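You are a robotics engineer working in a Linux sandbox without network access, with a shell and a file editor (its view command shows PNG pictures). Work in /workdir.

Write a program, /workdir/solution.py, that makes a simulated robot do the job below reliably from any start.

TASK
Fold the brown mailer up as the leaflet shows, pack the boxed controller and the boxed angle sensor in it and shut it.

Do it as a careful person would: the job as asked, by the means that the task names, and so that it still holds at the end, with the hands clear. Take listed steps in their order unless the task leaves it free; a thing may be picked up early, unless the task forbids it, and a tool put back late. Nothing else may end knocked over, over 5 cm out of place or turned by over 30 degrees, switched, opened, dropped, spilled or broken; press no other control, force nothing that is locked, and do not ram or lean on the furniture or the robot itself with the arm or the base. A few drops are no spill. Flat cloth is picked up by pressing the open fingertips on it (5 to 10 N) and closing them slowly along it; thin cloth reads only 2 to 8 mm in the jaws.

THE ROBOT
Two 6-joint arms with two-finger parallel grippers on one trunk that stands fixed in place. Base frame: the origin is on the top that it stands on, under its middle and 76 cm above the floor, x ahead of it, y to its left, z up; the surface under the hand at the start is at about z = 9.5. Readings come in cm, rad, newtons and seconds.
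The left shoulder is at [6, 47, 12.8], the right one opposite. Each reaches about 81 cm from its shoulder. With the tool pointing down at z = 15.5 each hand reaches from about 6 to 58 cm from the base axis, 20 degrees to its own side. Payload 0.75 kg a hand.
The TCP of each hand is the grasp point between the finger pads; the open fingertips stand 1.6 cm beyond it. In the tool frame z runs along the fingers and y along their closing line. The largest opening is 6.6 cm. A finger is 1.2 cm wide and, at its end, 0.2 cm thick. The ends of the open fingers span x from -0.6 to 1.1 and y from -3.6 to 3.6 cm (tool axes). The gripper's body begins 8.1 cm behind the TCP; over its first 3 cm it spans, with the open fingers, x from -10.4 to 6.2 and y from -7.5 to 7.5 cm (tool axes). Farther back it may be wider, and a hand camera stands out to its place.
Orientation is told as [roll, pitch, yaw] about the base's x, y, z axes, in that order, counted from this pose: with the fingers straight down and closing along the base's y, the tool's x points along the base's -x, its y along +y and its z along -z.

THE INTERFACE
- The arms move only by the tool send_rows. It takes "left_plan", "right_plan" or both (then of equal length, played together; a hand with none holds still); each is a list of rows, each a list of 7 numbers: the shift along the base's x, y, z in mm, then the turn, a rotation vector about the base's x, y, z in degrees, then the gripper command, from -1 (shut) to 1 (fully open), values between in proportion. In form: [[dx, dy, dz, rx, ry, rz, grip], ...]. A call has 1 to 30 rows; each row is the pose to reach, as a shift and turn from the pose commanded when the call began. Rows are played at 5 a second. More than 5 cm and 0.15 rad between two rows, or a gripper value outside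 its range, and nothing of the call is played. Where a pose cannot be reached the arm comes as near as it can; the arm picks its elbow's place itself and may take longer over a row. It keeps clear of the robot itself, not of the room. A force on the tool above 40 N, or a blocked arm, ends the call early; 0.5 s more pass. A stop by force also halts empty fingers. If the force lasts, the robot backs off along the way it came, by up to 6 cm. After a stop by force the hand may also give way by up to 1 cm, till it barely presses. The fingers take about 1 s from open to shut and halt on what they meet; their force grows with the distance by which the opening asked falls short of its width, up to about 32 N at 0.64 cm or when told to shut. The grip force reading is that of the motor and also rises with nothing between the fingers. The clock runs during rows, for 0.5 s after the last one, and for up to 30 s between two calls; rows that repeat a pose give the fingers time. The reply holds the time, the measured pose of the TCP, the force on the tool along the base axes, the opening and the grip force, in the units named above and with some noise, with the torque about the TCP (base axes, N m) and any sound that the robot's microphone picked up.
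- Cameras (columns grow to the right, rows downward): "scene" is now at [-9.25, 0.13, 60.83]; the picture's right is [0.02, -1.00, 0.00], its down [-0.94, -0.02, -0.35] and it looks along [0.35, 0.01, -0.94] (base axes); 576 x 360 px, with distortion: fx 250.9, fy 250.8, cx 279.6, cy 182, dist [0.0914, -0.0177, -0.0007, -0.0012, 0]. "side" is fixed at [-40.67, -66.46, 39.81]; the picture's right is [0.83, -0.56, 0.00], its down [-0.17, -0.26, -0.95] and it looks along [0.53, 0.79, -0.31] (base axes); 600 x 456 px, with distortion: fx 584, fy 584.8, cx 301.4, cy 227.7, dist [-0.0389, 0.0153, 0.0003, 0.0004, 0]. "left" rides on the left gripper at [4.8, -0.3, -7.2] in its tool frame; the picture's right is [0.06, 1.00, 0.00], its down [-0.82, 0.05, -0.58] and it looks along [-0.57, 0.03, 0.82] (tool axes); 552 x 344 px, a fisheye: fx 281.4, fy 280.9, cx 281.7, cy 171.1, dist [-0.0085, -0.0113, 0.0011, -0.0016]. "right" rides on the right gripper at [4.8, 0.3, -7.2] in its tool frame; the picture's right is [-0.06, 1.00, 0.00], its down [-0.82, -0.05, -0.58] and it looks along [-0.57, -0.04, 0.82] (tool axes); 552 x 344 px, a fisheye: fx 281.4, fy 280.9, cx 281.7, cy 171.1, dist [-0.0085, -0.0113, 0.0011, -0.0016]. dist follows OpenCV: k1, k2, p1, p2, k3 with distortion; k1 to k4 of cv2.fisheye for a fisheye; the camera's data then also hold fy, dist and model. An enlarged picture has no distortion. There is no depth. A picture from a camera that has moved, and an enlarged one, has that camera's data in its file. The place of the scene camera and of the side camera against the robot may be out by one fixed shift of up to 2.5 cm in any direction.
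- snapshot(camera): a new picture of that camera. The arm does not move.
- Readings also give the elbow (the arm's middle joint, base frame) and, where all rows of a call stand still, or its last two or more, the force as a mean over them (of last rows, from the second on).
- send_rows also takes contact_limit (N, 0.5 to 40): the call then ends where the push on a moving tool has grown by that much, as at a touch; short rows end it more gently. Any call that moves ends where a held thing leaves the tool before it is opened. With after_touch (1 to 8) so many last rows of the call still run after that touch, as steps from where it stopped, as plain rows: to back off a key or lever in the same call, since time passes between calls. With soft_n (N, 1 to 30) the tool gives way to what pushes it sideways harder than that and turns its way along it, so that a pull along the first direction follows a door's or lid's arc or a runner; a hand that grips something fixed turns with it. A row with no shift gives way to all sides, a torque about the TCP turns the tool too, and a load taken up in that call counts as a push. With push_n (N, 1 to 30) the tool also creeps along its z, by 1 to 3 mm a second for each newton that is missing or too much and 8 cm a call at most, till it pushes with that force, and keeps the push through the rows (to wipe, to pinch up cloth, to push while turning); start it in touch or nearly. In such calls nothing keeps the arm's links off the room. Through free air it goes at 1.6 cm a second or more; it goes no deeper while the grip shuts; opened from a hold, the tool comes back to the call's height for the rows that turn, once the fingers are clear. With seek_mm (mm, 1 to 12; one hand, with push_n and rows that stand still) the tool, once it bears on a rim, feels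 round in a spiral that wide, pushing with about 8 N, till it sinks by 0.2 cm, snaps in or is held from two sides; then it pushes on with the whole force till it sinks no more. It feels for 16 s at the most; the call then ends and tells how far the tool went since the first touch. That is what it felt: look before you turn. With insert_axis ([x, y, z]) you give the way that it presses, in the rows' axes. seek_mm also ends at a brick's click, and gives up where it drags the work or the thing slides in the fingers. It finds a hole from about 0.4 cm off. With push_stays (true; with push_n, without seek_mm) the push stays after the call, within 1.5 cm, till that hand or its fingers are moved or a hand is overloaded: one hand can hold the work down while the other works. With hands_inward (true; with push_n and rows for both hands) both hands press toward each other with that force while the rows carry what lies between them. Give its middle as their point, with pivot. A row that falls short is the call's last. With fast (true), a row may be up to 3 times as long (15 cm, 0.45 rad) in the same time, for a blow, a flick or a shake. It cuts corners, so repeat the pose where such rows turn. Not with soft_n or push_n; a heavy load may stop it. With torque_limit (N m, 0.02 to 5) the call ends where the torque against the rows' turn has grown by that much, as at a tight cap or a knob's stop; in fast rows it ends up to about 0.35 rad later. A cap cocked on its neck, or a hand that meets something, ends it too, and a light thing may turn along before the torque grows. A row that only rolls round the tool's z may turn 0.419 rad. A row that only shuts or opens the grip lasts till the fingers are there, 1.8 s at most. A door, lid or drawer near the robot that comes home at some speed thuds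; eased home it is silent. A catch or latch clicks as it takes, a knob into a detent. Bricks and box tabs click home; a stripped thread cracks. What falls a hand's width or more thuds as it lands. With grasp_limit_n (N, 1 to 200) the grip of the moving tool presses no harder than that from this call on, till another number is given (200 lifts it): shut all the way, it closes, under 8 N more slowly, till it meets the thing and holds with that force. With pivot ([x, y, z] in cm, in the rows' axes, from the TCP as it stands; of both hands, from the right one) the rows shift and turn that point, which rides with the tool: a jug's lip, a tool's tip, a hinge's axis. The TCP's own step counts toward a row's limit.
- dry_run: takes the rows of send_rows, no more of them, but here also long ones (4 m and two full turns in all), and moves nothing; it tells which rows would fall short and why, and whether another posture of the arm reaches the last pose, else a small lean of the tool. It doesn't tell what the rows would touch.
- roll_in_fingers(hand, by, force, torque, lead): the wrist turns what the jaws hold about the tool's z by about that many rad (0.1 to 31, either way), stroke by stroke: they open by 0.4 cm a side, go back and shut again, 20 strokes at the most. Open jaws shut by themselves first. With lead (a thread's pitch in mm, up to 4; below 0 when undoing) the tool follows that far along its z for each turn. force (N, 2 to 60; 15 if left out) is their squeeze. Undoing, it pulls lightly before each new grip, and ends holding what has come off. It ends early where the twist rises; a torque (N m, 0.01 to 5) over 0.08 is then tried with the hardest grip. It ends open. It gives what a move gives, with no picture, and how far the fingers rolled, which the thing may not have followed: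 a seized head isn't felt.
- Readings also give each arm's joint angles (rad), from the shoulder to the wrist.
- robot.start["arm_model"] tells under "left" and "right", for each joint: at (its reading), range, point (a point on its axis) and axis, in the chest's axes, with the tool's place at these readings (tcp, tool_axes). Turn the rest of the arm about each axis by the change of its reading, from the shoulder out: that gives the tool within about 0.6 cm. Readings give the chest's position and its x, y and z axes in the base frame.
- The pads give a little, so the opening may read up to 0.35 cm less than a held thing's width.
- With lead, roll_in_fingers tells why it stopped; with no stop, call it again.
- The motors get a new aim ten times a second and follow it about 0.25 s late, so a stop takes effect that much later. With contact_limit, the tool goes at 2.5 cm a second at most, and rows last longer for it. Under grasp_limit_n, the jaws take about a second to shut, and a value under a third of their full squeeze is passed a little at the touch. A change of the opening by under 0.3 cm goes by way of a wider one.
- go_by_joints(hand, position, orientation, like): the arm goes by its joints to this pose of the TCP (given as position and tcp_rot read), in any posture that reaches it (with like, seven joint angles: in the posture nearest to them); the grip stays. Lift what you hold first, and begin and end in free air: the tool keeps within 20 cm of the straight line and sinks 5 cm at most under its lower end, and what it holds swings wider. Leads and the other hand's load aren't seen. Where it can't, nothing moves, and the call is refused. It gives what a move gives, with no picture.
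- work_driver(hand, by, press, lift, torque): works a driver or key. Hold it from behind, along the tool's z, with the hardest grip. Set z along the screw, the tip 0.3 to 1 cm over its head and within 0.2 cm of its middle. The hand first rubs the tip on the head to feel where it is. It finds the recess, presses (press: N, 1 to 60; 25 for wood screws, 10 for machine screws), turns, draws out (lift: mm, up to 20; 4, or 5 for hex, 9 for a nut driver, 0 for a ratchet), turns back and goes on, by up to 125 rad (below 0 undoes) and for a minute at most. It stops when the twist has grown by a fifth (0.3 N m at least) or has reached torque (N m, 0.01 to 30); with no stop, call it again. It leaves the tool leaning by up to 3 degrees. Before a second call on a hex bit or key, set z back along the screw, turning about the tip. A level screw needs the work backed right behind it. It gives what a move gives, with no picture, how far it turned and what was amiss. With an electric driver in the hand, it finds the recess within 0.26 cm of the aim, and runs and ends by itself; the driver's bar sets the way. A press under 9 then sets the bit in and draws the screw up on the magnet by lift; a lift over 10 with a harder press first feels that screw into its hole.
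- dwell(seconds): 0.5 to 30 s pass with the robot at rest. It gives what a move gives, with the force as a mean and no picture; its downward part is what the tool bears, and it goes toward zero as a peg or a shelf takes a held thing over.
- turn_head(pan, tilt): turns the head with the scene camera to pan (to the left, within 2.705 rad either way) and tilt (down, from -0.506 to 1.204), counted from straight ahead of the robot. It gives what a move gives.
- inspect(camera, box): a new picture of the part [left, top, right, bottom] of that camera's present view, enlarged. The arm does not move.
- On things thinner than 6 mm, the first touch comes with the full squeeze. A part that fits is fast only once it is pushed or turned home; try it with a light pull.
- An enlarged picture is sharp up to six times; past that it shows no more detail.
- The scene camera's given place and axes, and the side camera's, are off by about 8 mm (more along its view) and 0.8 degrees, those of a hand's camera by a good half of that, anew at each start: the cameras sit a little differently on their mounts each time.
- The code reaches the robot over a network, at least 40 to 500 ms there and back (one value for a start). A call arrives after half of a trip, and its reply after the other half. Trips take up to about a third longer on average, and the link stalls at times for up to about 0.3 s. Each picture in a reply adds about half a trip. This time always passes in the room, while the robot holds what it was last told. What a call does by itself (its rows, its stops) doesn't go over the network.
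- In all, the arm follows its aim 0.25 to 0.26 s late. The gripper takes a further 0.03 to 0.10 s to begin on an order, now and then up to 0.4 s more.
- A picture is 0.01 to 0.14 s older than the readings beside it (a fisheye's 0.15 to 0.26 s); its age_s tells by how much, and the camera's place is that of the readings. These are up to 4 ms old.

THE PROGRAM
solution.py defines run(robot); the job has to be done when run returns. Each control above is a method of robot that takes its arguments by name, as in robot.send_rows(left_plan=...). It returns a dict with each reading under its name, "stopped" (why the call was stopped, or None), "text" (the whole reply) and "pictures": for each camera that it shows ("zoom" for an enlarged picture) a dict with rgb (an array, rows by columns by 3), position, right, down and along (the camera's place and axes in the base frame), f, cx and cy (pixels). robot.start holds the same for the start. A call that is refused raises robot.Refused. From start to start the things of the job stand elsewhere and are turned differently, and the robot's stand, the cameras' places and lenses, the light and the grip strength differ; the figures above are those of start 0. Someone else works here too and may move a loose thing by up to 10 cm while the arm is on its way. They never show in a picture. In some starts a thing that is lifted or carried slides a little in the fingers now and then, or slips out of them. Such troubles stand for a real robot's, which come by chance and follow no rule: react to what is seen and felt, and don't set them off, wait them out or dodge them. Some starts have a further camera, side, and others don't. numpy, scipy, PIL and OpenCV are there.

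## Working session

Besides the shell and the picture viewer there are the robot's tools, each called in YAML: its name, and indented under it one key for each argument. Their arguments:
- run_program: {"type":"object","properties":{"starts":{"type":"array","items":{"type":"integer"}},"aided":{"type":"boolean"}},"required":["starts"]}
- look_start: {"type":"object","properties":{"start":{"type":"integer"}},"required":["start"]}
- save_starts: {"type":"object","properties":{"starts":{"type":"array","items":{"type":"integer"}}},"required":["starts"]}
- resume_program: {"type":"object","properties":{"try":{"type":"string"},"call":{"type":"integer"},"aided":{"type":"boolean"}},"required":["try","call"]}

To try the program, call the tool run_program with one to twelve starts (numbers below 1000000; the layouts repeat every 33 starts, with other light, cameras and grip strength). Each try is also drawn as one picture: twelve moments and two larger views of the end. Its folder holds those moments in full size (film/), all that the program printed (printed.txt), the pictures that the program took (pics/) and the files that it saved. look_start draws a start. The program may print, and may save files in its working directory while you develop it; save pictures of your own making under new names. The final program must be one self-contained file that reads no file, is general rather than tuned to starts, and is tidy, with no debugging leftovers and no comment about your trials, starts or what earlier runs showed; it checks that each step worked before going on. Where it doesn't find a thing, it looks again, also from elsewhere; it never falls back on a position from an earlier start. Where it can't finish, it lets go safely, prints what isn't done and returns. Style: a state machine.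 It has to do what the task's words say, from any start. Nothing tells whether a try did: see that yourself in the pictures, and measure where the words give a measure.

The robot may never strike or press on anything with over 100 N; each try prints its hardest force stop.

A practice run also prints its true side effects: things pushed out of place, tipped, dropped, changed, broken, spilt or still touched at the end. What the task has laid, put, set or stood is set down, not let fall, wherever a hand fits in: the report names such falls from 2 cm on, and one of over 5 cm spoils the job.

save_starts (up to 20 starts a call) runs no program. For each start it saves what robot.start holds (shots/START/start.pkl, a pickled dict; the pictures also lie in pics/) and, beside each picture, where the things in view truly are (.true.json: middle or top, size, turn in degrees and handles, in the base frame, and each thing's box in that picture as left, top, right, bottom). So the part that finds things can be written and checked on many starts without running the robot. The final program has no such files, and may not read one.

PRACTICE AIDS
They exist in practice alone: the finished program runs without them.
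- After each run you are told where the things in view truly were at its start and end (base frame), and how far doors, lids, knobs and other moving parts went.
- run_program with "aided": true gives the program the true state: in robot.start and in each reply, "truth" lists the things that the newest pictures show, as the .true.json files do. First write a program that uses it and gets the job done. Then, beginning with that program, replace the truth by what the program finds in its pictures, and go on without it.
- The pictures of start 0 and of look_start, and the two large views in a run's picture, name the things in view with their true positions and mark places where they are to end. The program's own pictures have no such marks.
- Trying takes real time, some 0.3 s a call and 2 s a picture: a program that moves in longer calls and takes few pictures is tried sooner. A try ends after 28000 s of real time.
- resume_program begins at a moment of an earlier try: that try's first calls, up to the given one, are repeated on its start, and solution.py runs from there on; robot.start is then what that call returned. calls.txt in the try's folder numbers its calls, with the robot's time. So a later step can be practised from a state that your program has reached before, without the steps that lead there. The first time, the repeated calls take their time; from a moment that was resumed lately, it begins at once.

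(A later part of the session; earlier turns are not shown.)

```bash
cd /workdir && cat src/c_arms.py src/d_boxes.py src/d_eyes.py
```

```text
# ---------------------------------------------------------------- the arms

HANDS = ('left', 'right')
SHOULDER = {'left': vec(6, 47, 12.8), 'right': vec(6, -47, 12.8)}
JOINT_LOW = vec(-3.0, -1.78, 0.07, -3.0, -1.78, -3.0)
JOINT_HIGH = vec(3.0, 1.19, 3.05, 3.0, 2.15, 3.0)
STRETCHED = 0.8
TOOL_ON_WRIST = np.array([[0, 0, 1.0], [0, 1, 0], [-1, 0, 0]])
TOOL_DOWN = np.diag([-1.0, 1, -1])
FINGERTIP = vec(0.4, 0, 1.62)
OPEN = 6.6


class Failed(Exception):
    """A step did not work."""


class Pose:
    """The point between the fingertips, the tool's axes and the opening of the jaws (below 0: squeezing)."""

    def __init__(self, tip, axes, opening):
        self.tip, self.axes, self.opening = tip, axes, opening

    @property
    def tcp(self):
        return self.tip - self.axes @ FINGERTIP

    def shifted(self, shift):
        return Pose(self.tip + shift, self.axes, self.opening)

    def opened(self, opening):
        return Pose(self.tip, self.axes, opening)

    def back(self, distance):
        return self.shifted(-distance * self.axes[:, 2])

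    def at_height(self, z):
        return self.shifted((z - self.tip[2]) * Z)

    def turned(self, rotation, about):
        return Pose(about + rotation @ (self.tip - about), rotation @ self.axes, self.opening)

    def toward(self, other, t):
        return Pose(self.tip + t * (other.tip - self.tip), turn(t * turn_vector(other.axes @ self.axes.T)) @ self.axes,
                    self.opening + t * (other.opening - self.opening))


def tool_axes(fingers, bulk):
    """The fingers point one way, and the bulky side of the hand, toward which its camera looks, about another."""
    fingers = unit(fingers)
    back = unit((bulk @ fingers) * fingers - bulk)
    return np.stack([back, np.cross(fingers, back), fingers], 1)


def slant(toward, tilt):
    """The direction that points down, tilted toward a heading."""
    return sin(tilt) * level(toward) - cos(tilt) * Z


def about(axis, radians):
    return cv2.Rodrigues(axis * radians)[0]


def forward(hand, q):
    """The TCP and the tool's axes at these joint angles."""
    s = SIDES[hand]
    axes = about(Z, s * q[0]) @ about(Y, q[1])
    elbow = SHOULDER[hand] + axes @ vec(6, 0, 30)
    axes = axes @ about(Y, q[2] - np.pi / 2)
    wrist = elbow + 30 * axes[:, 0]
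    axes = axes @ about(X, s * q[3]) @ about(Y, q[4]) @ about(X, s * q[5])
    return wrist + 20 * axes[:, 0], axes @ TOOL_ON_WRIST


def inverse(hand, tcp, axes, near=None):
    """Joint angles for a pose: the posture nearest to `near`, else the one with the wrist bent down."""
    s = SIDES[hand]
    span = tcp - 20 * axes[:, 2] - SHOULDER[hand]
    azimuth, distance, upper = np.arctan2(span[1], span[0]), np.linalg.norm(span), np.hypot(6, 30)
    if not 3 < distance < upper + 30:
        return None
    rise = np.arcsin(span[2] / distance) + np.arccos((upper ** 2 + distance ** 2 - 900) / (2 * upper * distance))
    shoulder = np.arctan2(30, 6) - rise
    elbow = np.pi - np.arccos((upper ** 2 + 900 - distance ** 2) / (60 * upper)) + np.arctan2(6, 30)
    rest = (about(Z, azimuth) @ about(Y, shoulder + elbow - np.pi / 2)).T @ axes @ TOOL_ON_WRIST.T
    twist, bend, roll = np.arctan2(rest[1, 0], -rest[2, 0]), np.arccos(np.clip(rest[0, 0], -1, 1)), np.arctan2(*rest[0, 1:])
    q = vec(s * azimuth, shoulder, elbow, s * twist, bend, s * roll)
    flipped = (q * [1, 1, 1, 1, -1, 1] + np.pi * vec(1, 1, 1, 2, 1, 2)) % (2 * np.pi) - np.pi
    return flipped if near is not None and abs(flipped - near).sum() < abs(q - near).sum() else q


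def shortfall(reply):
    return max(map(float, re.findall(r'short by ([\d.]+) cm', reply['text'])), default=0)


class Arm:
    """One arm: what it was told, where it truly is, and how to lead it so that sag and friction cancel."""

    def __init__(self, hand, reply):
        self.hand = hand
        self.zero = np.zeros(6)
        self.drift = np.zeros(6)
        self.read(reply)
        self.anchor(forward(hand, self.joints), OPEN)

    def read(self, reply):
        def get(name):
            return np.array(reply[f'{self.hand}_{name}'], float)

        rough = np.delete(get('joint angles'), 2)
        fine = inverse(self.hand, get('position'), Rotation.from_euler('xyz', get('tcp_rot')).as_matrix() @ TOOL_DOWN, rough)
        self.joints = rough if fine is None or abs(fine - rough).max() > 0.05 else fine
        self.width, self.force = float(get('grip_width')), get('ft_force')

    def pose_at(self, joints, opening):
        tcp, axes = forward(self.hand, joints + self.zero)
        return Pose(tcp + axes @ FINGERTIP, axes, opening)

    @property
    def pose(self):
        return self.pose_at(self.joints, self.width)

    def calibrate(self, zero):
        self.zero = zero
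        self.aim = self.pose_at(self.aim_joints, self.aim.opening)

    def joints_for(self, pose, near=None):
        """The joint readings at which the hand truly has this pose, or None where it is out of reach."""
        q = inverse(self.hand, pose.tcp, pose.axes, near)
        if q is None:
            return None
        within = np.clip(q - self.zero, JOINT_LOW, JOINT_HIGH)
        return within if abs(q - self.zero - within).max() < 0.04 else None

    def slack(self, q):
        """How far each joint sags from its command, and how far friction lets it stay off that."""
        tcp, axes = forward(self.hand, q)
        radius = np.linalg.norm((tcp - 10 * axes[:, 2] - SHOULDER[self.hand])[:2])
        return vec(0, 0.5 * radius, 4.5, -1.5, 3, 0) / 1000, vec(3, 5 + 0.27 * radius, 8.5, 2.5, 4, 3) / 1000

    def anchor(self, command, opening):
        self.command, self.aim_joints = command, self.joints
        self.aim = self.pose_at(self.joints, opening)
        told = inverse(self.hand, *command, self.joints)
        sag, friction = self.slack(self.joints)
        self.way = np.zeros(6) if told is None else np.clip((sag + told - self.joints) / friction, -1, 1)

    def lead(self, pose):
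        """Takes a pose as the next aim and gives the TCP and axes to command for it."""
        q = self.joints_for(pose, self.aim_joints)
        if q is None or abs(q - self.aim_joints).max() > 1.2:
            raise Failed(f'the {self.hand} hand cannot reach {np.round(pose.tip, 1)}')
        self.way = np.clip(self.way + (q - self.aim_joints) / 0.002, -1, 1)
        self.aim, self.aim_joints = pose, q
        sag, friction = self.slack(q)
        self.command = forward(self.hand, q - sag - self.drift + friction * self.way)
        return self.command

    def plan(self, poses):
        """The rows of one call that lead through these poses."""
        origin, start_axes = self.command
        return [[*(10 * (tcp - origin)).tolist(), *turn_vector(axes @ start_axes.T).tolist(),
                 float(np.clip(2 * pose.opening / OPEN - 1, -1, 1))] for pose in poses for tcp, axes in [self.lead(pose)]]

    def learn(self, before):
        """Takes up part of the error with which the joints that moved came to rest in free air."""
        if self.aim_joints[2] > STRETCHED:
            error = np.clip(self.joints - self.aim_joints, -0.015, 0.015) * (abs(self.joints - before) > 0.004)
            self.drift = np.clip(self.drift + 0.35 * error, -0.012, 0.012)


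class Hands:
    """Moves both arms along true poses."""

    def __init__(self, robot):
        self.robot = robot
        self.arms = {hand: Arm(hand, robot.start) for hand in HANDS}
        self.heard = ''
        self.holder = None

    def __getitem__(self, hand):
        return self.arms[hand]

    def take(self, reply):
        for arm in self.arms.values():
            arm.read(reply)
        self.heard += reply['text']

    def reset(self, hand):
        """Makes the commanded pose known again; the hand must be in free air."""
        arm = self.arms[hand]
        tcp, axes = forward(hand, arm.joints)
        self.take(self.robot.go_by_joints(hand=hand, position=tcp.tolist(), like=np.insert(arm.joints, 2, 0).tolist(),
                                          orientation=Rotation.from_matrix(axes @ TOOL_DOWN).as_euler('xyz').tolist()))
        arm.anchor((tcp, axes), arm.aim.opening)

    def move(self, speed=2.5, hold=0, free=True, fast=False, **paths):
        """Leads each named hand through its pose or poses, at most `speed` cm a row; `free` if nothing is touched."""
        paths = {hand: path if isinstance(path, list) else [path] for hand, path in paths.items()}
        rows = {hand: [self.arms[hand].aim] for hand in paths}
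        for i in range(max(map(len, paths.values()))):
            legs = {hand: (rows[hand][-1], path[min(i, len(path) - 1)]) for hand, path in paths.items()}
            count = max(max(np.linalg.norm(b.tip - a.tip) / speed, abs(b.opening - a.opening) / 1.5, 0.5,
                            np.linalg.norm(turn_vector(b.axes @ a.axes.T)) / (12 if fast else 5.5)) for a, b in legs.values())
            count = int(np.ceil(count - 1e-6))
            for hand, (a, b) in legs.items():
                rows[hand] += [a.toward(b, (k + 1) / count) for k in range(count)]
        rows = {hand: poses[1:] + poses[-1:] * hold for hand, poses in rows.items()}
        for hand, poses in rows.items():
            copy.copy(self.arms[hand]).plan(poses)
        first, count = 0, len(next(iter(rows.values())))
        aims = {hand: [arm.aim] * count for hand, arm in self.arms.items()}
        for _ in range(25):
            played = self.play({hand: poses[first:first + 30] for hand, poses in rows.items()}, free, fast)
            first += played
            if first >= count:
                return
            if played < 30:
                rows = {**aims, **rows}
        raise Failed('the move was stopped again and again')

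    def play(self, rows, free, fast):
        """Sends one call's rows and tells how many were played; card slipping past idle fingers only interrupts them."""
        before = {hand: self.arms[hand].joints for hand in rows}
        plans = {hand + '_plan': self.arms[hand].plan(poses) for hand, poses in rows.items()}
        steps = np.concatenate([np.diff(np.array(plan)[:, :6], axis=0, prepend=0) for plan in plans.values()])
        fast = fast or np.linalg.norm(steps[:, :3], axis=1).max() > 49 or np.linalg.norm(steps[:, 3:], axis=1).max() > 8.4
        reply = self.robot.send_rows(**plans, fast=bool(fast))
        self.take(reply)
        if shortfall(reply) > 1:
            raise Failed('an arm fell short of its aim')
        if not reply['stopped']:
            for hand in rows if free else ():
                self.arms[hand].learn(before[hand])
            return 30
        for hand, arm in self.arms.items():
            arm.anchor(forward(hand, arm.joints), arm.aim.opening)
        slipped = re.search(r'row (\d+) \((\w+) hand\): the held thing left', reply['stopped'])
        if not slipped or slipped[2] == self.holder:
            raise Failed(f'the move was stopped: {reply["stopped"]}')
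        return int(slipped[1]) - 1

    def swing(self, hand, goal):
        """The poses along which a hand gets to a goal by turning each joint evenly."""
        arm = self.arms[hand]
        end = arm.joints_for(goal)
        if end is None:
            raise Failed(f'the {hand} hand cannot reach {np.round(goal.tip, 1)}')
        fine = [arm.pose_at(arm.aim_joints + t * (end - arm.aim_joints), goal.opening) for t in np.linspace(0, 1, 41)]
        effort = np.cumsum([0] + [max(np.linalg.norm(b.tip - a.tip) / 4.6, np.linalg.norm(turn_vector(b.axes @ a.axes.T)) / 11)
                                  for a, b in zip(fine, fine[1:])])
        shares = np.interp(np.linspace(0, effort[-1], int(effort[-1]) + 2)[1:], effort, np.linspace(0, 1, 41))
        return [arm.pose_at(arm.aim_joints + t * (end - arm.aim_joints), goal.opening) for t in shares[:-1]] + [goal]

    def reaches(self, hand, goal):
        """Whether the robot itself finds that a hand can go to this pose."""
        rows = copy.copy(self.arms[hand]).plan(self.swing(hand, goal))
        reply = self.robot.dry_run(**{hand + '_plan': rows[::-1][::len(rows) // 30 + 1][::-1]})
        SAY('  dry', reply['text'])
        return shortfall(reply) == 0

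    def travel(self, **goals):
        self.move(speed=5, hold=1, fast=True, **{hand: self.swing(hand, goal) for hand, goal in goals.items()})

# ---------------------------------------------------------------- the boxed parts

PARCELS = {'controller': vec(7.8, 5.6, 2.0), 'angle sensor': vec(6.2, 4.0, 1.9)}
BAND = 0.17
TRAY = 0.4


class Parcel:
    """A boxed part: the middle of its top, and its axes (along, across, up). A white band runs along its top."""

    def __init__(self, name, top, axes):
        self.name, self.size, self.top, self.axes = name, PARCELS[name], top, axes

    def moved(self, shift=(0, 0, 0), rotation_vector=(0, 0, 0)):
        return Parcel(self.name, self.top + self.axes @ shift, self.axes @ turn(rotation_vector))

    @property
    def corners(self):
        return self.top + np.array([(a, b, c) for a in (-0.5, 0.5) for b in (-0.5, 0.5) for c in (-1, 0)]) * self.size @ self.axes.T

    def match(self, view, reach, pitch, mailer=None):
        """Shifts the parcel within the plane of its top to where a view best shows its colour and its edges.

        Gives a score from 0 to 1 and the shifted parcel. What is out of sight counts for little."""
        length, width = np.round(self.size[:2] / pitch).astype(int)
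        band, spare = round(BAND * width), np.round(np.broadcast_to(reach, 2) / pitch).astype(int)
        along, across = (pitch * (np.arange(n + 2 * k + 1) - n / 2 - k) for n, k in zip((length, width), spare))
        points = self.top + np.dstack(np.meshgrid(along, across)) @ self.axes[:, :2].T
        pixels = view.project(points)
        logs = cv2.remap(view.logs, pixels.astype(np.float32), None, cv2.INTER_LINEAR) - view.cast
        red, green, blue = np.moveaxis(logs, 2, 0)
        colour = np.clip(((blue - red if self.name == 'controller' else green - blue - 2 * abs(red - green)) - 0.1) / 0.3, 0, 1)
        sides, ends = (np.tanh(np.linalg.norm(np.gradient(logs, axis=axis), axis=2) / 0.25) for axis in (0, 1))
        shown = view.inside(pixels)
        if mailer:
            shown &= first_hit(stacked_frames(mailer), view.position, points.reshape(-1, 3)).reshape(shown.shape) > 0.98

        def mean(values, rows, columns):
            sums = cv2.integral(np.dstack([values * shown + 0.1 * ~shown, shown + 0.25 * ~shown]))
            (top, bottom), (left, right) = ([slice(i, i + 2 * k + 1) for i in (a, b + 1)] for (a, b), k in zip((rows, columns), spare[::-1]))
            sums = sums[bottom, right] - sums[top, right] - sums[bottom, left] + sums[top, left]
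            return sums[..., 0] / sums[..., 1]

        edges = sum(mean(sides, (row, row), (0, length)) for row in (0, band, width))
        edges += sum(mean(ends, (0, width), (column, column)) for column in (0, length))
        filled = mean(colour, (band, width), (0, length)) - 0.5 * mean(colour, (0, band), (0, length))
        scores = edges / 5 * np.sqrt(np.clip(filled, 0, 1))
        row, column = np.unravel_index(scores.argmax(), scores.shape)
        return scores.max(), self.moved(pitch * vec(column - spare[0], row - spare[1], 0))


def best_match(parcels, *how):
    return max((parcel.match(*how) for parcel in parcels), key=lambda result: result[0])


def find_parcel(name, view, near, reach, mailer=None):
    """The parcel of that name, lying flat on the level of `near` and within `reach` of it; None if it is not seen."""
    found = Parcel(name, near + PARCELS[name][2] * Z, np.eye(3))
    for angles, reach, pitch in ((range(0, 360, 8), reach, 0.3), (np.r_[-8:9:2, 172:189:2], 1.8, 0.15), (range(-2, 3), 0.4, 0.1)):
        score, found = best_match([found.moved(rotation_vector=angle * Z) for angle in angles], view, reach, pitch, mailer)
    SAY('  parcel', name, found.top, round(heading(found.axes[:, 0]), 1), round(float(score), 2))
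    return found if score > 0.3 else None


# ---------------------------------------------------------------- seeing and calibrating

JOINT_SPREAD = np.radians([1.6, 0.9, 0.9, 2.5, 2.0, 2.5])


class Eyes:
    """Takes pictures, corrects their cameras' places, and finds the mailer in them."""

    def __init__(self, robot, hands):
        self.robot, self.hands = robot, hands
        self.scene = None
        self.scene_fix = (np.zeros(3), np.zeros(3))
        self.mount = {hand: np.zeros(6) for hand in HANDS}

    def snapshot(self, camera):
        return View(self.robot.snapshot(camera=camera)['pictures'][camera])

    def wide(self):
        self.scene = self.snapshot('scene')
        return self.scene.moved(*self.scene_fix)

    def close(self, points):
        """An enlarged part of the scene camera's view that holds these points."""
        pixels = self.scene.moved(*self.scene_fix).project(points)
        low, high = np.maximum(pixels.min(0) - 14, 0), np.minimum(pixels.max(0) + 14, self.scene.size)
        box = [int(v) for v in (*low, *high)]
        return View(self.robot.inspect(camera='scene', box=box)['pictures']['zoom']).moved(*self.scene_fix)

    def mounted(self, hand, view, joints, zero, mount):
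        (tcp, axes), (true_tcp, true_axes) = forward(hand, joints), forward(hand, joints + zero)
        view = view.moved(axes @ mount[:3], axes @ mount[3:])
        return view.moved(true_tcp - tcp, turn_vector(true_axes @ axes.T), tcp)

    def from_hand(self, hand):
        arm = self.hands[hand]
        return self.mounted(hand, self.snapshot(hand), arm.joints, arm.zero, self.mount[hand])

    def place_camera(self, mailer, view, pivot, starts):
        """Where a camera must be to see the flat blank as it does: the view, its covariance, and the agreement."""
        results = []
        for start in starts:
            first = view.moved(np.zeros(3), start, pivot)
            x, covariance, agree, share = fit(lambda x: (mailer, [first.moved(x[:3], x[3:], pivot)]),
                                              [1.2] * 3 + [4] * 3, (3, 2.2, 1.5, 1, 0.6, 0.4, 0.3))
            results.append((first.moved(x[:3], x[3:], pivot), covariance, agree, share))
        return max(results, key=lambda result: result[2])

    def solve(self, mailer, scene, shots, shifts):
        """Finds each arm's joint zeros and each camera's true place from pictures of the blank lying still."""
        given_scene, placed_scene = scene

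        def unpack(x):
            return x[:3] * [1, 1, 0], x[2] * Z, {hand: x[3 + 12 * i:15 + 12 * i] for i, hand in enumerate(HANDS)}

        def difference(a, b, pivot):
            rotation = a.axes @ b.axes.T
            return np.r_[a.position + rotation @ (pivot - b.position) - pivot, turn_vector(rotation)]

        def misfit(x):
            shift, spin, arms = unpack(x)
            terms = [difference(placed_scene.moved(shift, spin, mailer.origin), given_scene, given_scene.position)
                     / [1.2, 1.2, 1.2, 0.8, 0.8, 0.8]]
            for hand, own in arms.items():
                known = len(shifts[hand]) > 0
                terms += [own[:6] / JOINT_SPREAD, own[9:] / 0.45,
                          (own[6:9] - np.median(shifts[hand], 0)) / 0.07 if known else own[6:9] / 0.4]
            for hand, joints, given, placed, pivot, weight in shots:
                expected = self.mounted(hand, given, joints, arms[hand][:6], arms[hand][6:])
                terms.append(weight @ difference(placed.moved(shift, spin, mailer.origin), expected, pivot))
                terms.append((forward(hand, joints + arms[hand][:6])[0] - forward(hand, joints)[0]) / 0.8)
            return np.concatenate(terms)

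        result = least_squares(misfit, np.zeros(27), loss='soft_l1', f_scale=2, x_scale='jac')
        shift, spin, arms = unpack(result.x)
        for hand, own in arms.items():
            self.hands[hand].calibrate(own[:6])
            self.mount[hand] = own[6:]
        fix = difference(placed_scene.moved(shift, spin, mailer.origin), given_scene, given_scene.position)
        self.scene_fix = (fix[:3], fix[3:])
        return Mailer(mailer.origin + shift, mailer.yaw + spin[2])

    def refine(self, mailer, views, loose, held):
        names = [name for name in mailer.fold if name in loose or 'top' not in name]

        def build(x):
            trial = copy.copy(mailer)
            trial.origin, trial.axes = mailer.origin + x[:3], turn(x[3:6]) @ mailer.axes
            trial.fold = {**mailer.fold, **{name: mailer.fold[name] + d for name, d in zip(names, x[6:])}}
            return trial, views

        spread = [1.5, 1.5, 0.4 if held else 0.02, *[3 if held else 0.1] * 2, 8] + [loose.get(name, 1.5) for name in names]
        x, covariance, agree, share = fit(build, spread, (2.2, 1.6, 1.0, 0.6, 0.4, 0.3))
        found = build(x)[0]
        return found, agree, share

    def make_out(self, mailer, views, loose, held):
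        frames = stacked_frames(mailer)
        views = views + [self.close(apply(frames[0][EDGE_PANEL], EDGE_POINT) + frames[1][EDGE_PANEL])]
        found, agree, share = self.refine(mailer, views, loose, held)
        for name in (name for name in loose if loose[name] >= 10):
            other = scan(found, views, name)
            if other is not found:
                results = (found, agree, share), self.refine(other, views, loose, held)
                found, agree, share = results[int(results[1][2] > share - 0.01)]
        return share * (agree > 40), found

    def look(self, mailer, loose, hands=(), held=False):
        """The mailer as it now is, given how it was expected.

        `loose` tells by how much which folds may be off; those off by 10 or more are tried at every angle."""
        if not held:
            mailer = Mailer(mailer.origin, mailer.yaw).folded(mailer.fold)
        views = [self.from_hand(hand) for hand in hands]
        results = [self.make_out(mailer, views, loose, held)]
        if results[0][0] < 0.8:
            results.append(self.make_out(search(mailer, self.wide(), 14, 60), views, loose, held))
        share, found = max(results, key=lambda result: result[0])
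        if share < 0.62:
            raise Failed('the mailer is not to be made out in the pictures')
        return found
```

```bash
cd /workdir && sed -n 1,330p src/e_job.py
```

```text
# ---------------------------------------------------------------- the job

HIGH = 24.0
SHUT = -0.7
PARKED = {'left': Pose(vec(19, 31, HIGH), tool_axes(-Z, -Y), OPEN), 'right': Pose(vec(14, -17, 22), tool_axes(-Z, X), OPEN)}
HUB = vec(13, -15, 12)
SHELF = (19.5, 24.5)
PACKING = (13, 11.8, 20)
SHUTTING = (14, 14.5, 168)
LOOKOUT = Pose(vec(14, -3, 12), tool_axes(slant(90, 20), Y), OPEN)
FINGER_RIM = np.array([(x, y, -6.5) for x in (-2.3, 2.3) for y in (-5.9, 5.9)])
HAND_RIM = np.array([(-11.3, 2.3, -12), (-11.3, -2.3, -12), (5.8, 0, -9.7), (0, 7.5, -10), (0, -7.5, -10)])
BERTHS = {'controller': 1.2, 'angle sensor': -3.0}
CHECKPOINTS = {
    'wake': ('find the mailer', ()),
    'survey': ('find the mailer', ()),
    'bring_to_edge': ('fold the front wall', ('front wall',)),
    'turn_to_back': ('fold the back wall', ('back wall', 'front wall')),
    'turn_to_side': ('fold the side walls', ('{} inner wall', '{} outer wall', '{} front ear', '{} back ear', 'front wall')),
    'turn_to_pack': ('pack both boxed parts', ()),
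    'hold_tuck': ('fold the wings and the tuck flap', ('{} lid wing', 'tuck flap')),
    'lean_lid': ('shut the lid', ('lid', 'tuck flap')),
}
SURVEY = {'left': ((0, 0, -90), (-10, 35, 180), (-20, 35, 60), (0, 0, 0)), 'right': ((90, 10, 90), (100, 35, 0), (80, 35, 170))}


class Job:
    """The states of the job. Each is a method that does one step, checks it and gives the name of the next state."""

    def __init__(self, robot):
        self.robot = robot
        self.hands = Hands(robot)
        self.eyes = Eyes(robot, self.hands)
        self.mailer = None
        self.edge = None
        self.hold = None
        self.side = 'left'
        self.ears = []
        self.unpacked = list(PARCELS)
        self.load = None
        self.source = None
        self.checkpoint = 'wake'
        self.tries = collections.Counter()

    def step(self, state):
        """Runs a state. One that fails leads to a retreat, a fresh look and another try from the last checkpoint."""
        if state in CHECKPOINTS:
            self.checkpoint = state
        try:
            return getattr(self, state)()
        except (Failed, self.robot.Refused) as trouble:
            print(f'{state}: {trouble}')
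            SAY('FAILED', state, trouble)
            return 'recover' if self.may_try('recover', 5) else 'give_up'

    def may_try(self, what, limit):
        """Counts one more try of something at this stage of the job, and tells whether that is within the limit."""
        key = (what, self.checkpoint, self.side, len(self.unpacked))
        self.tries[key] += 1
        return self.tries[key] <= limit

    def look(self, loose=None, leeway=2.5, **how):
        """Finds the mailer anew; it must lie within `leeway` of where it was expected."""
        before, self.mailer = self.mailer, self.eyes.look(self.mailer, loose or {}, **how)
        if not self.lies_at((*before.origin[:2], before.yaw), leeway):
            raise Failed('the mailer is not where it should be')
        return self.mailer

    def lies_at(self, station, leeway=2.0):
        return np.linalg.norm(self.mailer.origin[:2] - station[:2]) < leeway and abs(wrap(self.mailer.yaw - station[2])) < 4 * leeway

    def expect(self, name, least):
        if self.mailer.fold[name] < least:
            raise Failed(f'the {name} stays at {self.mailer.fold[name]:.0f} degrees')

    def retreat(self, hand):
        """Frees a hand of the mailer, draws it clear and parks it."""
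        arm = self.hands[hand]
        with contextlib.suppress(Failed):
            if self.hold and self.hold[0] == hand:
                self.let_go()
            elif arm.aim.tip[2] < 20:
                pose = self.within_reach(hand, arm.pose.opened(arm.aim.opening))
                if 0.07 < arm.width < 1.2 or (arm.width > arm.aim.opening + 0.3 and not (hand == 'right' and self.load)):
                    pose = pose.opened(min(OPEN, arm.width + 1.5))
                clear = pose.shifted(6 * Z) if hand == 'right' and pose.tip[2] < 2.5 else pose.back(5)
                self.hands.move(speed=1.5, free=False, **{hand: [pose, self.within_reach(hand, clear)]})
        with contextlib.suppress(Failed):
            self.rise(hand)
        self.hands.reset(hand)
        self.park(hand)

    def recover(self):
        if self.load and not self.has_load():
            self.load = self.hands.holder = None
        for hand in sorted(HANDS, key=lambda hand: self.hands.holder == hand):
            self.retreat(hand)
        if self.checkpoint not in ('wake', 'survey'):
            self.look({name.format(self.side): 15 for name in CHECKPOINTS[self.checkpoint][1]}, np.inf)
        return self.checkpoint

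    def give_up(self):
        tasks = [task for task, _ in CHECKPOINTS.values()]
        print('Not done:', ', '.join(dict.fromkeys(tasks[list(CHECKPOINTS).index(self.checkpoint):])))
        for hand in HANDS:
            with contextlib.suppress(Failed, self.robot.Refused):
                self.retreat(hand)
        if self.load and self.has_load():
            with contextlib.suppress(Failed, self.robot.Refused):
                self.relay(self.source.back(9).opened(self.hands['right'].aim.opening))
                self.set_down(self.source)
        return 'done'

    def rise(self, hand):
        self.hands.move(speed=3.5, **{hand: self.above(hand, self.hands[hand].aim)})

    def above(self, hand, pose):
        """The pose lifted clear of the mailer, and straightened or drawn toward the shoulder if the arm needs that."""
        pose = pose.at_height(max(pose.tip[2], HIGH if hand == 'left' else 14))
        if hand == 'left':
            pose = pose.shifted(max(0, 17 - pose.tip[1], 17 - pose.back(12).tip[1]) * Y)
        for _ in range(40):
            joints = self.hands[hand].joints_for(pose)
            if np.linalg.norm(pose.back(21.6).tip - SHOULDER[hand]) > 58.5:
                pose = pose.shifted(0.5 * SIDES[hand] * -Y)
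            elif joints is None or joints[4] > JOINT_HIGH[4] - 0.08:
                pose = pose.turned(turn(2 * unit(np.cross(Z, pose.axes[:, 2]))), pose.tip)
        return pose

    def within_reach(self, hand, pose):
        """The pose, leant about its tip toward the shoulder as far as the arm needs that."""
        for _ in range(30):
            wrist = pose.back(21.6).tip - SHOULDER[hand]
            if np.linalg.norm(wrist) > 59.3:
                pose = pose.turned(turn(unit(np.cross(pose.axes[:, 2], wrist))), pose.tip)
        return pose

    def park(self, hand):
        self.approach(hand, PARKED[hand].opened(self.hands[hand].aim.opening) if hand == 'right' and self.load else PARKED[hand])

    def wake(self):
        for hand in HANDS:
            self.hands.reset(hand)
        self.hands.move(speed=3.5, **{hand: self.hands[hand].aim.shifted(-7 * X + Z) for hand in HANDS})
        self.hands.travel(**PARKED)
        return 'survey'

    def find_blank(self):
        """The flat blank, an enlarged view of it, and that view put in its true place; looks from several angles."""
        eyes = self.eyes
        eyes.scene_fix = (np.zeros(3), np.zeros(3))
        for pan, aside in ((0.15, 0), (0.35, 8), (0, 8)):
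            self.hands.take(self.robot.turn_head(pan=pan, tilt=1.2))
            if aside:
                self.hands.travel(left=PARKED['left'].shifted(aside * vec(0.5, 1, 0.8)))
            blank = search(Mailer((10, 20), -90), eyes.wide(), 20, 180)
            close = eyes.close(np.array([blank.at(u, v) for u in (-22, 0, 22) for v in ((-6, 6) if u else (-13, 28))]))
            placed, _, agree, share = eyes.place_camera(blank, close, blank.origin, [np.zeros(3)])
            if share > 0.7 and agree > 150:
                return blank, close, placed
        raise Failed('the flat blank is not to be found')

    def survey(self):
        """Uses the flat blank as the target by which to calibrate the cameras and the arms."""
        eyes = self.eyes
        blank, close, placed = self.find_blank()
        shots, shifts, middle = [], {hand: [] for hand in HANDS}, blank.at(0, 4) * [1, 1, 0]
        for hand in HANDS:
            for toward, tilt, bulk in SURVEY[hand]:
                self.hands.travel(**{hand: self.viewpoint(hand, middle, tool_axes(slant(toward, tilt), level(bulk)))})
                arm, given = self.hands[hand], eyes.snapshot(hand)
                shift = mount_shift(given, *forward(hand, arm.joints))
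                shifts[hand] += [] if shift is None else [shift]
                pose = arm.pose
                guess = eyes.mounted(hand, given, arm.joints, arm.zero, eyes.mount[hand])
                seen, covariance, agree, share = eyes.place_camera(blank, guess, pose.tip, [a * pose.axes[:, 2] for a in (0, -6, 6)])
                if share > 0.7 and agree > 70:
                    weight = np.linalg.cholesky(np.linalg.inv(covariance + np.diag([0.06] * 3 + [0.25] * 3) ** 2)).T
                    shots.append((hand, arm.joints, given, seen, pose.tip, weight))
            self.park(hand)
        if min(sum(shot[0] == hand for shot in shots) for hand in HANDS) < 2:
            raise Failed('the hands did not get a good view of the blank')
        self.mailer = eyes.solve(blank, (close, placed), shots, shifts)
        self.look(leeway=0.4)
        self.edge = table_edge(eyes.wide())
        return 'bring_to_edge'

    def viewpoint(self, hand, target, axes):
        """A pose within reach from which the hand's camera looks at the target, or as near to it as may be."""
        sight = axes @ unit(vec(-0.45, 0, 0.9))
        tip = target + 13 * sight / sight[2]
        tip[:2] = np.clip(tip[:2], (-8, 14), (22, 28)) if hand == 'left' else np.clip(tip[:2], (12, -5), (17, 14))
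        pose = Pose(tip, axes, OPEN)
        while np.linalg.norm(pose.back(21.6).tip - SHOULDER[hand]) > 57:
            pose = pose.shifted(-Y)
        return pose

    # ---- holding the mailer

    def approach(self, hand, pose):
        """Goes over the mailer to a pose beside or above it."""
        self.rise(hand)
        route = self.hands.swing(hand, self.above(hand, pose))
        self.hands.move(speed=5, hold=1, fast=True, **{hand: [self.above(hand, step) for step in route]})

    def wall_pose(self, hand, mailer, name, along, bulk, lean=0, depth=3.0):
        """The pose that holds a standing wall from above, `along` its top from the middle."""
        axes, _ = mailer.frames()[name]
        if name == 'front wall':
            tip, down, run = mailer.on(name, along, -HALF_DEPTH - WALL + depth), axes[:, 1], axes[:, 0]
        elif name == 'tuck flap':
            tip, down, run = mailer.on(name, along, TUCK_HINGE + TUCK - depth), -axes[:, 1], axes[:, 0]
        else:
            s = SIDES[name.split()[0]]
            tip, down, run = mailer.on(name, s * (SIDE_HINGE + WALL - depth), along, 0.28), -s * axes[:, 0], axes[:, 1]
        return Pose(tip, tool_axes(cos(lean) * down + sin(lean) * run, bulk * run), SHUT)

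    def take_hold(self, hand, name, along, bulk, lean=0, depth=3.0):
        def pose():
            return self.wall_pose(hand, self.mailer, name, along, bulk, lean, depth)

        def over():
            return self.within_reach(hand, pose().back(5).opened(3.6))

        self.approach(hand, over())
        self.look()
        self.mailer.fold['front wall'] = max(52, self.mailer.fold['front wall'])
        self.hands.move(speed=1.5, hold=1, **{hand: [over(), pose().opened(3.6)]})
        self.hands.move(hold=2, free=False, **{hand: pose()})
        self.note_hold(hand, name)

    def note_hold(self, hand, name):
        SHOW('hold', hand)
        if self.hands[hand].width < 0.07:
            raise Failed(f'the {hand} hand has not got the {name}')
        axes, origin = self.mailer.frames()[name]
        pose = self.hands[hand].pose
        self.hands.holder = hand
        self.hold = (hand, name, Pose((pose.tip - origin) @ axes, axes.T @ pose.axes, SHUT))

    def holding(self, mailer):
        """Where the holding hand must be for the mailer to lie like this."""
        _, name, local = self.hold
        axes, origin = mailer.frames()[name]
        return Pose(origin + axes @ local.tip, axes @ local.axes, SHUT)

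    def carry(self, path, speed=2.0):
        self.hands.move(speed=speed, free=False, **{self.hold[0]: [self.holding(mailer) for mailer in path]})
        self.mailer = path[-1]

    def slide(self, *stations, lift=0.15):
        """Slides the held mailer to the last station (x, y, yaw, fold of the front wall), by way of those still ahead."""
        def lying(station, lift):
            return self.mailer.placed(*station[:3], lift).folded({'front wall': station[3]})

        end = stations[-1][2]
        middle = (stations[0][2] + end) / 2
        path, here = [], vec(*self.mailer.origin[:2], middle + wrap(self.mailer.yaw - middle), self.mailer.fold['front wall'])
        for station in [station for station in stations if abs(station[2] - end) < abs(here[2] - end) + 15]:
            station = np.r_[station, here[len(station):]]
            count = int(abs(station - here)[2:].max() / 5) + 1
            path += [lying(here + (station - here) * k / count, lift) for k in range(count + 1)]
            here = station
        self.carry(path + [lying(here, 0)])

    def bring(self, grip, *stations, lift=0.15):
        """Has the left hand put the mailer at the last station, unless it lies there already."""
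        while self.hold or not self.lies_at(stations[-1]):
            if not self.may_try('bring', 8):
                raise Failed('the mailer does not go where it is led')
            if not self.hold:
                self.take_hold('left', *grip)
            self.slide(*stations, lift=lift)
            self.let_go()
            self.park('left')
            self.look({'front wall': 12, 'back wall': 4, 'lid': 4, 'tuck flap': 4})

    def let_go(self):
        hand = self.hold[0]
        arm = self.hands[hand]
        pose = self.within_reach(hand, arm.aim.shifted(max(0, arm.pose.tip[2] - arm.aim.tip[2]) * Z))
        self.hands.holder = self.hold = None
        clear = self.within_reach(hand, pose.opened(4.4).back(5.5))
        self.hands.move(free=False, **{hand: [pose, pose.opened(1.2), pose.opened(2), pose.opened(4.4), clear]})
        self.rise(hand)

    def pressing(self, hand, pose, depth):
        """The aim at which the soft arm presses straight down at this pose, giving by that much."""
        return pose.shifted(depth * (0.45 * unit((SHOULDER[hand] - pose.tip) * [1, 1, 0]) - Z))

    def press(self, hand, pose, depth):
        """Comes down on card that lies on the table until the arm gives by about that much."""
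        arm = self.hands[hand]
        self.hands.move(**{hand: pose.shifted(1.2 * Z)})
        for _ in range(4):
            self.hands.move(speed=0.5, free=False, hold=1, **{hand: pose.shifted(-depth * Z)})
            SHOW('press', hand)
            if arm.pose.tip[2] - arm.aim.tip[2] > 0.55 * depth:
                return
            pose = pose.shifted(-0.15 * Z)
        raise Failed(f'the {hand} hand felt nothing under it')

    # ---- front and back wall

    def front_grip(self):
        return -3.0 if self.mailer.yaw > -90 else 3.0

    def way_to_edge(self):
        return vec(self.edge, 20, CARD / 2) - self.mailer.at(self.front_grip(), -6.4)

    def bring_to_edge(self):
        """Drags the blank under a fingertip until its front wall juts over the table's edge."""
        way = self.way_to_edge()
        if self.mailer.fold['front wall'] > 42:
            return 'crease_front'
        if abs(way[0]) < 1.2 * abs(sin(self.mailer.yaw)) and abs(way[1]) < 3:
            return 'raise_front'
        if not self.may_try('drag', 8):
            raise Failed('the blank does not go where it is dragged')
        axes = tool_axes(-Z, -Y)
        self.approach('left', Pose(self.mailer.at(0, 3.5, 0.1), axes, SHUT))
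        self.look()
        self.press('left', Pose(self.mailer.at(0, 3.5, 0.1), axes, SHUT), 0.25)
        way = self.way_to_edge()
        end = self.hands['left'].aim.shifted(way + 0.5 * unit(way))
        self.hands.move(speed=1.2, free=False, hold=1, left=end)
        SHOW('dragged', 'left')
        self.mailer = self.mailer.placed(*(self.mailer.origin + way)[:2], self.mailer.yaw)
        self.hands.move(free=False, left=end.shifted(-0.5 * unit(way) + 2 * Z))
        self.rise('left')
```

```bash
cd /workdir && sed -n 331,630p src/e_job.py
```

```text
        self.look(leeway=np.inf)
        return 'bring_to_edge'

    def raise_front(self):
        """Takes the overhanging front wall and turns it upright."""
        u = self.front_grip()

        def grip():
            return self.wall_pose('left', self.mailer.folded({'front wall': 45}), 'front wall', u, 1)

        def beside(v):
            return Pose(self.mailer.at(u, v, 0.2), grip().axes, OPEN)

        self.approach('left', beside(-10.8))
        self.look()
        if abs(self.way_to_edge()[0]) > 1.8:
            return 'bring_to_edge'
        self.hands.move(left=[beside(-10.8).shifted(6 * Z), beside(-10.8)])
        self.hands.move(speed=1, free=False, hold=3, left=[beside(-7.1), grip().opened(0.8), grip()])
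        self.mailer = self.mailer.folded({'front wall': 45})
        self.note_hold('left', 'front wall')
        flat = self.mailer.placed(*self.mailer.origin[:2], self.mailer.yaw, 0.6)
        self.carry([flat.folded({'front wall': angle}) for angle in range(45, 91, 5)])
        self.look({'front wall': 4}, held=True)
        self.note_hold('left', 'front wall')
        return 'crease_front'

    def crease_front(self):
        """Bends the front wall well past upright, since it springs back."""
        if not self.hold:
            self.take_hold('left', 'front wall', 0, 1)
        self.slide((3, 19.5, 0), (3, 19.5, -90), (3, 19.5, -90, 141), (3, 19.5, -90, 100))
        return 'turn_to_back'

    def turn_to_back(self):
        self.bring(('front wall', 0, 1), (3, 19.5, -90), (3, 19.5, 30, 100), (min(9.5, self.edge + 22), 22.5, 90, 68))
        if self.mailer.fold['back wall'] > 76:
            return 'turn_to_side'
        return 'crease_front' if self.mailer.fold['front wall'] < 50 and self.may_try('crease', 1) else 'fold_back'

    def fold_back(self):
        """The right hand pins a side flap; the left one swings the lid over and presses the back wall's crease in."""
        def pin():
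            return Pose(self.mailer.at(-16.5, 2.5, 0.2), tool_axes(slant(138, 38), level(48)), SHUT)

        def behind(angle, v, tilt):
            ahead = self.mailer.yaw - 90
            tip = self.mailer.folded({'back wall': angle}).on('back wall', -3, v, -0.5)
            return Pose(tip, tool_axes(slant(ahead, tilt), level(ahead)), SHUT)

        def at_lid(angle):
            return behind(angle, 24, np.interp(angle, (70, 140), (45, 10)))

        def at_wall(angle):
            return behind(angle, 10.2, np.interp(angle, (95, 140), (55, 10)))

        first = self.mailer.fold['back wall'] - 11

        def outside():
            return behind(first, 28.5, 45) if first < 20 else at_lid(first - 8)

        self.approach('left', outside())
        self.approach('right', pin())
        self.look()
        self.press('right', pin(), 0.9)
        self.hands.move(speed=3.5, left=[outside().shifted(self.mailer.along(0, 1, 7)), outside()])
        self.hands.move(speed=1.8, free=False, hold=1, left=[at_lid(angle) for angle in np.r_[first:146:5]])
        self.mailer = self.mailer.folded({'back wall': 136, 'lid': 9})
        self.look({'back wall': 8, 'lid': 8, 'tuck flap': 6})
        self.hands.move(speed=1.2, free=False, left=[at_lid(144), behind(141, 19, 10), behind(140, 14, 10)]
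                        + [at_wall(140)])
        self.hands.move(speed=0.3, free=False, left=[at_wall(angle) for angle in (148, 157)])
        SHOW('crease', 'left')
        depth = 0
        while self.hands['left'].pose.tip[2] > 2.4 and depth < 3 and self.hands['left'].force[2] < 32:
            depth += min(0.5, self.hands['left'].pose.tip[2] - 2.15)
            self.hands.move(speed=0.25, free=False, left=self.pressing('left', at_wall(157), depth))
            SHOW('crease', 'left')
        self.mailer = self.mailer.folded({'back wall': 91, 'lid': 0, 'tuck flap': 0, 'left back ear': -27, 'right back ear': -27})
        self.hands.move(speed=1.5, free=False, left=[at_wall(angle) for angle in np.r_[156:84:-8]] + [at_wall(84).back(4)])
        self.hands.move(free=False, right=pin().shifted(4 * Z))
        self.park('right')
        self.hands.move(speed=3.5, left=self.hands['left'].aim.shifted(self.mailer.along(0, 2.5, 0)))
        self.rise('left')
        self.look({'back wall': 10, 'front wall': 12, 'lid': 5, 'tuck flap': 4, 'left back ear': 9, 'right back ear': 9})
        self.expect('back wall', 76)
        return 'turn_to_side'

    # ---- the side walls

    def turn_to_side(self):
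        if self.side == 'left':
            self.bring(('front wall', 3, -1), (8.5, 18, 40, 82), (8.8, 15.2, -14, 78))
        else:
            self.bring(('left outer wall', -1, -1, 6), (9.5, 20.5, -10), (9, 21, 30), (11.5, 20, 70), (10.5, 15, 120), (10.8, 10.4, 153))
        return 'check_side' if self.mailer.fold[f'{self.side} outer wall'] > 78 else 'hold_for_side'

    def hold_for_side(self):
        """The right hand takes the mailer and bears it down on the table, so that it does not swivel when pushed."""
        if self.side == 'left':
            self.take_hold('right', 'front wall', 6, 1, -8, 2.5)
            self.slide((9, 16.9, -12, 82))
        else:
            self.take_hold('right', 'left outer wall', -2, -1, 0, 3.3)
            self.slide((10.5, 10.6, 152))
        pose = self.pressing('right', self.hands['right'].aim, 1.1)
        self.hands.move(speed=0.5, free=False, right=pose.turned(turn(self.mailer.along(0, 4 * (self.side == 'right'))), pose.tip))
        SHOW('bear', 'right')
        self.look({'front wall': 5})
        if self.mailer.fold[f'{self.side} outer wall'] >= 25:
            return 'straighten_back'
        self.ears = ['front', 'back']
        return 'fold_ear'

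    def come_to(self, pose):
        """Brings the left hand to a pose in free air: straight if it is at work nearby, else from above."""
        if self.hands['left'].aim.tip[2] > 20:
            self.approach('left', pose)
        self.hands.move(speed=3, left=pose)

    def ear_pose(self, wall, angle):
        """The shut hand with its fingertips on an ear's outer face; they climb, so that the ear does not dig in."""
        s, k = SIDES[self.side], 1 if wall == 'back' else -1
        tip = self.mailer.at(s * (EAR_HINGE + 3.1 * cos(angle) + 0.4 * sin(angle)), k * (HALF_DEPTH - 3.1 * sin(angle) + 0.4 * cos(angle)),
                             np.interp(angle, (20, 120), (0.9, 1.7)))
        swing = np.interp(angle, (50, 130), (0, 22 if wall == 'back' else -10))
        fingers = slant(heading(self.mailer.along(-s * cos(swing), sin(swing))), 54)
        return Pose(tip, tool_axes(fingers, self.mailer.along(0, 0.2 * (wall == 'front'), 1)), SHUT)

    def fold_ear(self):
        """Pushes the next ear in, far enough for it to stay across the mailer's open end."""
        arm, wall = self.hands['left'], self.ears[0]
        name, away = f'{self.side} {wall} ear', self.mailer.along(SIDES[self.side] * 4.5, 0, 2.5)
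        rest = min(0, self.mailer.fold[name])
        start = self.ear_pose(wall, rest - 35).shifted(self.mailer.along(0, rest / 40 * (1 if wall == 'front' else -1)))
        self.come_to(start.shifted(away))
        self.hands.move(speed=3, left=start)
        self.hands.move(speed=0.8, free=False, hold=1, left=[self.ear_pose(wall, angle) for angle in np.linspace(rest - 15, 167, 13)])
        SHOW('ear', 'left')
        missed = np.linalg.norm((arm.pose.tip - arm.aim.tip)[:2]) > 0.6
        self.hands.move(speed=1.2, free=False, left=[self.ear_pose(wall, angle) for angle in np.r_[140:59:-20]]
                        + [self.ear_pose(wall, 60).shifted(away)])
        self.mailer = self.mailer.folded({name: 20 if missed else 82})
        self.look({name: 20, f'{wall} wall': 5}, hands=['left'])
        if (not missed and self.mailer.fold[name] > 62) or not self.may_try('ear', 4):
            self.ears.pop(0)
        return 'fold_ear' if self.ears else 'raise_side'

    def across(self, inner, outer):
        """The pose with its two fingertips at these points (u, w) of the side in hand, leaning away from the lid."""
        s = SIDES[self.side]
        tilt = np.degrees(np.arctan2(inner[1] - outer[1], outer[0] - inner[0]))
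        v, lean = (-1.0, 11) if self.side == 'left' else (0.4, np.interp(tilt, (28, 45), (27, 8)))
        inner, outer = self.mailer.at(s * inner[0], v, inner[1]), self.mailer.at(s * outer[0], v, outer[1])
        fingers = self.mailer.along(-s * sin(tilt) * cos(lean), sin(lean), -cos(tilt) * cos(lean))
        return Pose((inner + outer) / 2, tool_axes(fingers, self.mailer.along(0, s)), np.linalg.norm(inner - outer))

    def raise_side(self):
        """Lifts the mailer a little to get a finger under the side flap, and swings that flap upright."""
        def scoop(u, w):
            return self.across((u - OPEN * cos(45), w + OPEN * sin(45)), (u, w))

        def arc(angle):
            return scoop(SIDE_HINGE + 11 * cos(angle) + 0.1 * sin(angle), 11 * sin(angle) - 0.1 * cos(angle))

        down = self.hands['right'].aim
        if self.hands['left'].aim.tip[2] > 20:
            self.approach('left', scoop(23, 10))
        self.hands.move(speed=3.5, left=Pose(scoop(23, 10).tip, self.hands['left'].aim.axes, SHUT))
        self.hands.travel(left=scoop(23, 10))
        self.hands.move(speed=3.5, left=scoop(23, 0.9))
        tipped = down.turned(turn(self.mailer.along(0, -12)), self.mailer.at(-SIDE_HINGE, 0, 1)).shifted(2.6 * Z)
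        self.hands.move(speed=1, free=False, right=down.shifted(5 * Z) if self.side == 'left' else tipped)
        self.hands.move(speed=1.5, free=False, left=[scoop(19.3, 0.9), scoop(19.1, 2.2)])
        self.hands.move(speed=1, free=False, right=down)
        self.hands.move(speed=1.5, free=False, left=[arc(angle) for angle in np.r_[15:104:8]])
        SHOW('up')
        self.hands.move(speed=2, free=False, left=[arc(angle) for angle in np.r_[85:34:-10]] + [arc(35).back(5)])
        self.mailer = self.mailer.folded({f'{self.side} outer wall': 42})
        self.look({f'{self.side} outer wall': 20, 'back wall': 6}, hands=['left'])
        self.expect(f'{self.side} outer wall', 25)
        return 'straighten_back'

    def straighten_back(self):
        """Nudges the lid forward by its wing, for a back wall that leans outward lifts its ear into the roll's way."""
        axes, v = self.across((0, 1), (1, 0)).axes, 7.6

        def at(u, v, w):
            return Pose(self.mailer.at(u, v, w), axes, SHUT)

        if self.side == 'left' and self.mailer.fold['back wall'] < 85:
            self.come_to(at(-17, 0, 13))
            self.hands.move(speed=3, left=[at(-16, 10.5, 13), at(-10.5, 10.5, 11)])
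            for _ in range(5):
                self.hands.move(speed=0.8, free=False, left=[at(-10.5, v, 11), at(-10.5, 10.5, 11)])
                self.mailer = self.mailer.folded({'back wall': 85})
                angle = self.look({'back wall': 6, 'left outer wall': 9}).fold['back wall']
                if angle > 85.5:
                    break
                v -= (87.5 - angle) / 3.3
            self.hands.move(speed=3, left=[at(-16, 10.5, 13), at(-19, 2, 13)])
        return 'roll_side'

    def on_flap(self, outer, top, inner, reach=18.4):
        """The point (u, w) on the back of the inner wall, with the side's three creases at these angles."""
        side, s = self.side, SIDES[self.side]
        mailer = self.mailer.folded({f'{side} outer wall': outer, f'{side} wall top': top, f'{side} inner wall': inner})
        local = (mailer.on(f'{side} inner wall', s * reach, 0, -0.2) - mailer.origin) @ mailer.axes
        return vec(s * local[0], local[2])

    def pinch(self, u, w):
        """One fingertip at (u, w) inside the mailer, and the other at the outer face of the upright side wall."""
        return self.across((u, w), (SIDE_HINGE + 0.15, w + 0.08 * (SIDE_HINGE + 0.15 - u)))

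    def roll_side(self):
        """One finger rolls the flap over the ears and leads its edge down, while the other backs the outer wall."""
        side, fold = self.side, self.mailer.fold
        first, curl = max(6, fold[f'{side} outer wall'] - 16), fold[f'{side} wall top'] + fold[f'{side} inner wall']

        def push(outer, top, inner, tilt):
            point = self.on_flap(outer, max(top, curl - inner), inner)
            opening = np.clip((SIDE_HINGE + 0.45 - point[0]) / cos(tilt), 0.3, OPEN)
            return self.across(point, point + opening * vec(cos(tilt), -sin(tilt)))

        def cup(outer):
            point = vec(SIDE_HINGE + 4.2 * cos(outer) + 0.15 * sin(outer), 4.2 * sin(outer) - 0.15 * cos(outer))
            return self.across(point + OPEN * vec(-cos(45), sin(45)), point)

        def straddle(inner, reach, height):
            return self.across(self.on_flap(90, 90, inner, reach), (SIDE_HINGE + 0.15, height))

        if curl < 50:
            raising = [push(angle, 0, 0, 45) for angle in np.linspace(first, 82, 6)]
            rolling = [push(92, 5, 5, 45), push(92, 30, 6, 45), push(92, 55, 7, 42), push(92, 80, 8, 36)]
        else:
            raising, rolling = [cup(angle) for angle in np.linspace(first, 82, 6)], []
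        self.come_to(raising[0].shifted(self.mailer.along(SIDES[side] * 5.5 * cos(first), 0, 4.5 * sin(first))))
        self.hands.move(speed=1.5, left=raising[0])
        self.hands.move(speed=1, free=False, left=raising[1:])
        if side == 'left':
            upright = turn((fold['front wall'] - 89.5) * self.mailer.along(1, 0))
            pose = self.hands['right'].aim.turned(upright, self.mailer.at(0, -HALF_DEPTH, -1.1))
            self.hands.move(speed=0.5, free=False, right=self.within_reach('right', pose))
        self.hands.move(speed=1, free=False, left=rolling + [straddle(10, 18.4, 3.2)])
        if side == 'right':
            self.let_go()
            self.park('right')
        self.hands.heard = ''
        self.hands.move(speed=1, free=False, left=[straddle(25, 19, 3), straddle(40, 19.6, 2.4), straddle(55, 20, 1.7)])
        self.hands.move(speed=1, free=False, left=[self.pinch(*point) for point in ((5.2, 1.4), (5.8, 1.5), (6.3, 1.9), (6.8, 2.4), (7.3, 2.8))])
        parts = ('outer wall', 'wall top', 'inner wall', 'front ear', 'back ear')
        self.mailer = self.mailer.folded({'front wall': 87, **{f'{side} {part}': 90 for part in parts}})
        return 'lock_side'

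    def lock_side(self):
        """Squeezes the doubled wall and draws it down until its tab clicks into the floor, then presses it home."""
        arm, grip = self.hands['left'], self.pinch(7.7, 2.8)
        if arm.aim.tip[2] > 20:
            self.come_to(grip.opened(3.6).back(5.5))
            self.hands.move(speed=1, free=False, left=grip.opened(3.6))
        self.hands.move(speed=1, free=False, hold=2, left=grip.opened(0.55))
        SHOW('squeezed', 'left')
        thickness = arm.width
        if not 0.6 < thickness < 1.1:
            raise Failed(f'the {self.side} wall is not doubled')
        for squeeze in (0.23, 0.29, 0.18, 0.33):
            if 'click' in self.hands.heard:
                break
            firm = grip.opened(thickness - squeeze)
            self.hands.move(speed=1, free=False, hold=2, left=[grip.opened(1), firm])
            self.hands.move(speed=0.5, free=False, hold=1, left=self.pressing('left', firm, 1.5))
            SHOW('dragged', 'left')
            self.hands.move(free=False, left=[arm.pose.opened(firm.opening), arm.pose.opened(1)])
        top = arm.pose.opened(SHUT).at_height(CARD / 2 + WALL + 0.1).shifted(self.mailer.along(0, -0.6))
        over = top.shifted(1.5 * Z)
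        self.hands.move(speed=1.5, free=False, left=[arm.pose.opened(3), over.opened(3)])
        self.hands.move(hold=2, left=over)
        self.hands.move(speed=0.5, free=False, hold=2, left=top.shifted(-0.5 * Z))
        SHOW('pressed', 'left')
        self.hands.move(free=False, left=[over, over.back(4)])
        self.rise('left')
        if self.hold:
            self.let_go()
            self.park('right')
        return 'check_side'

    def check_side(self):
        self.look({f'{self.side} outer wall': 10, 'front wall': 9, 'back wall': 9})
        self.expect(f'{self.side} outer wall', 78)
        if 'click' not in self.hands.heard and self.may_try('lock', 2):
            return 'lock_side'
        if self.side == 'right':
            return 'turn_to_pack'
        self.side = 'right'
        self.hands.heard = ''
        return 'turn_to_side'
```

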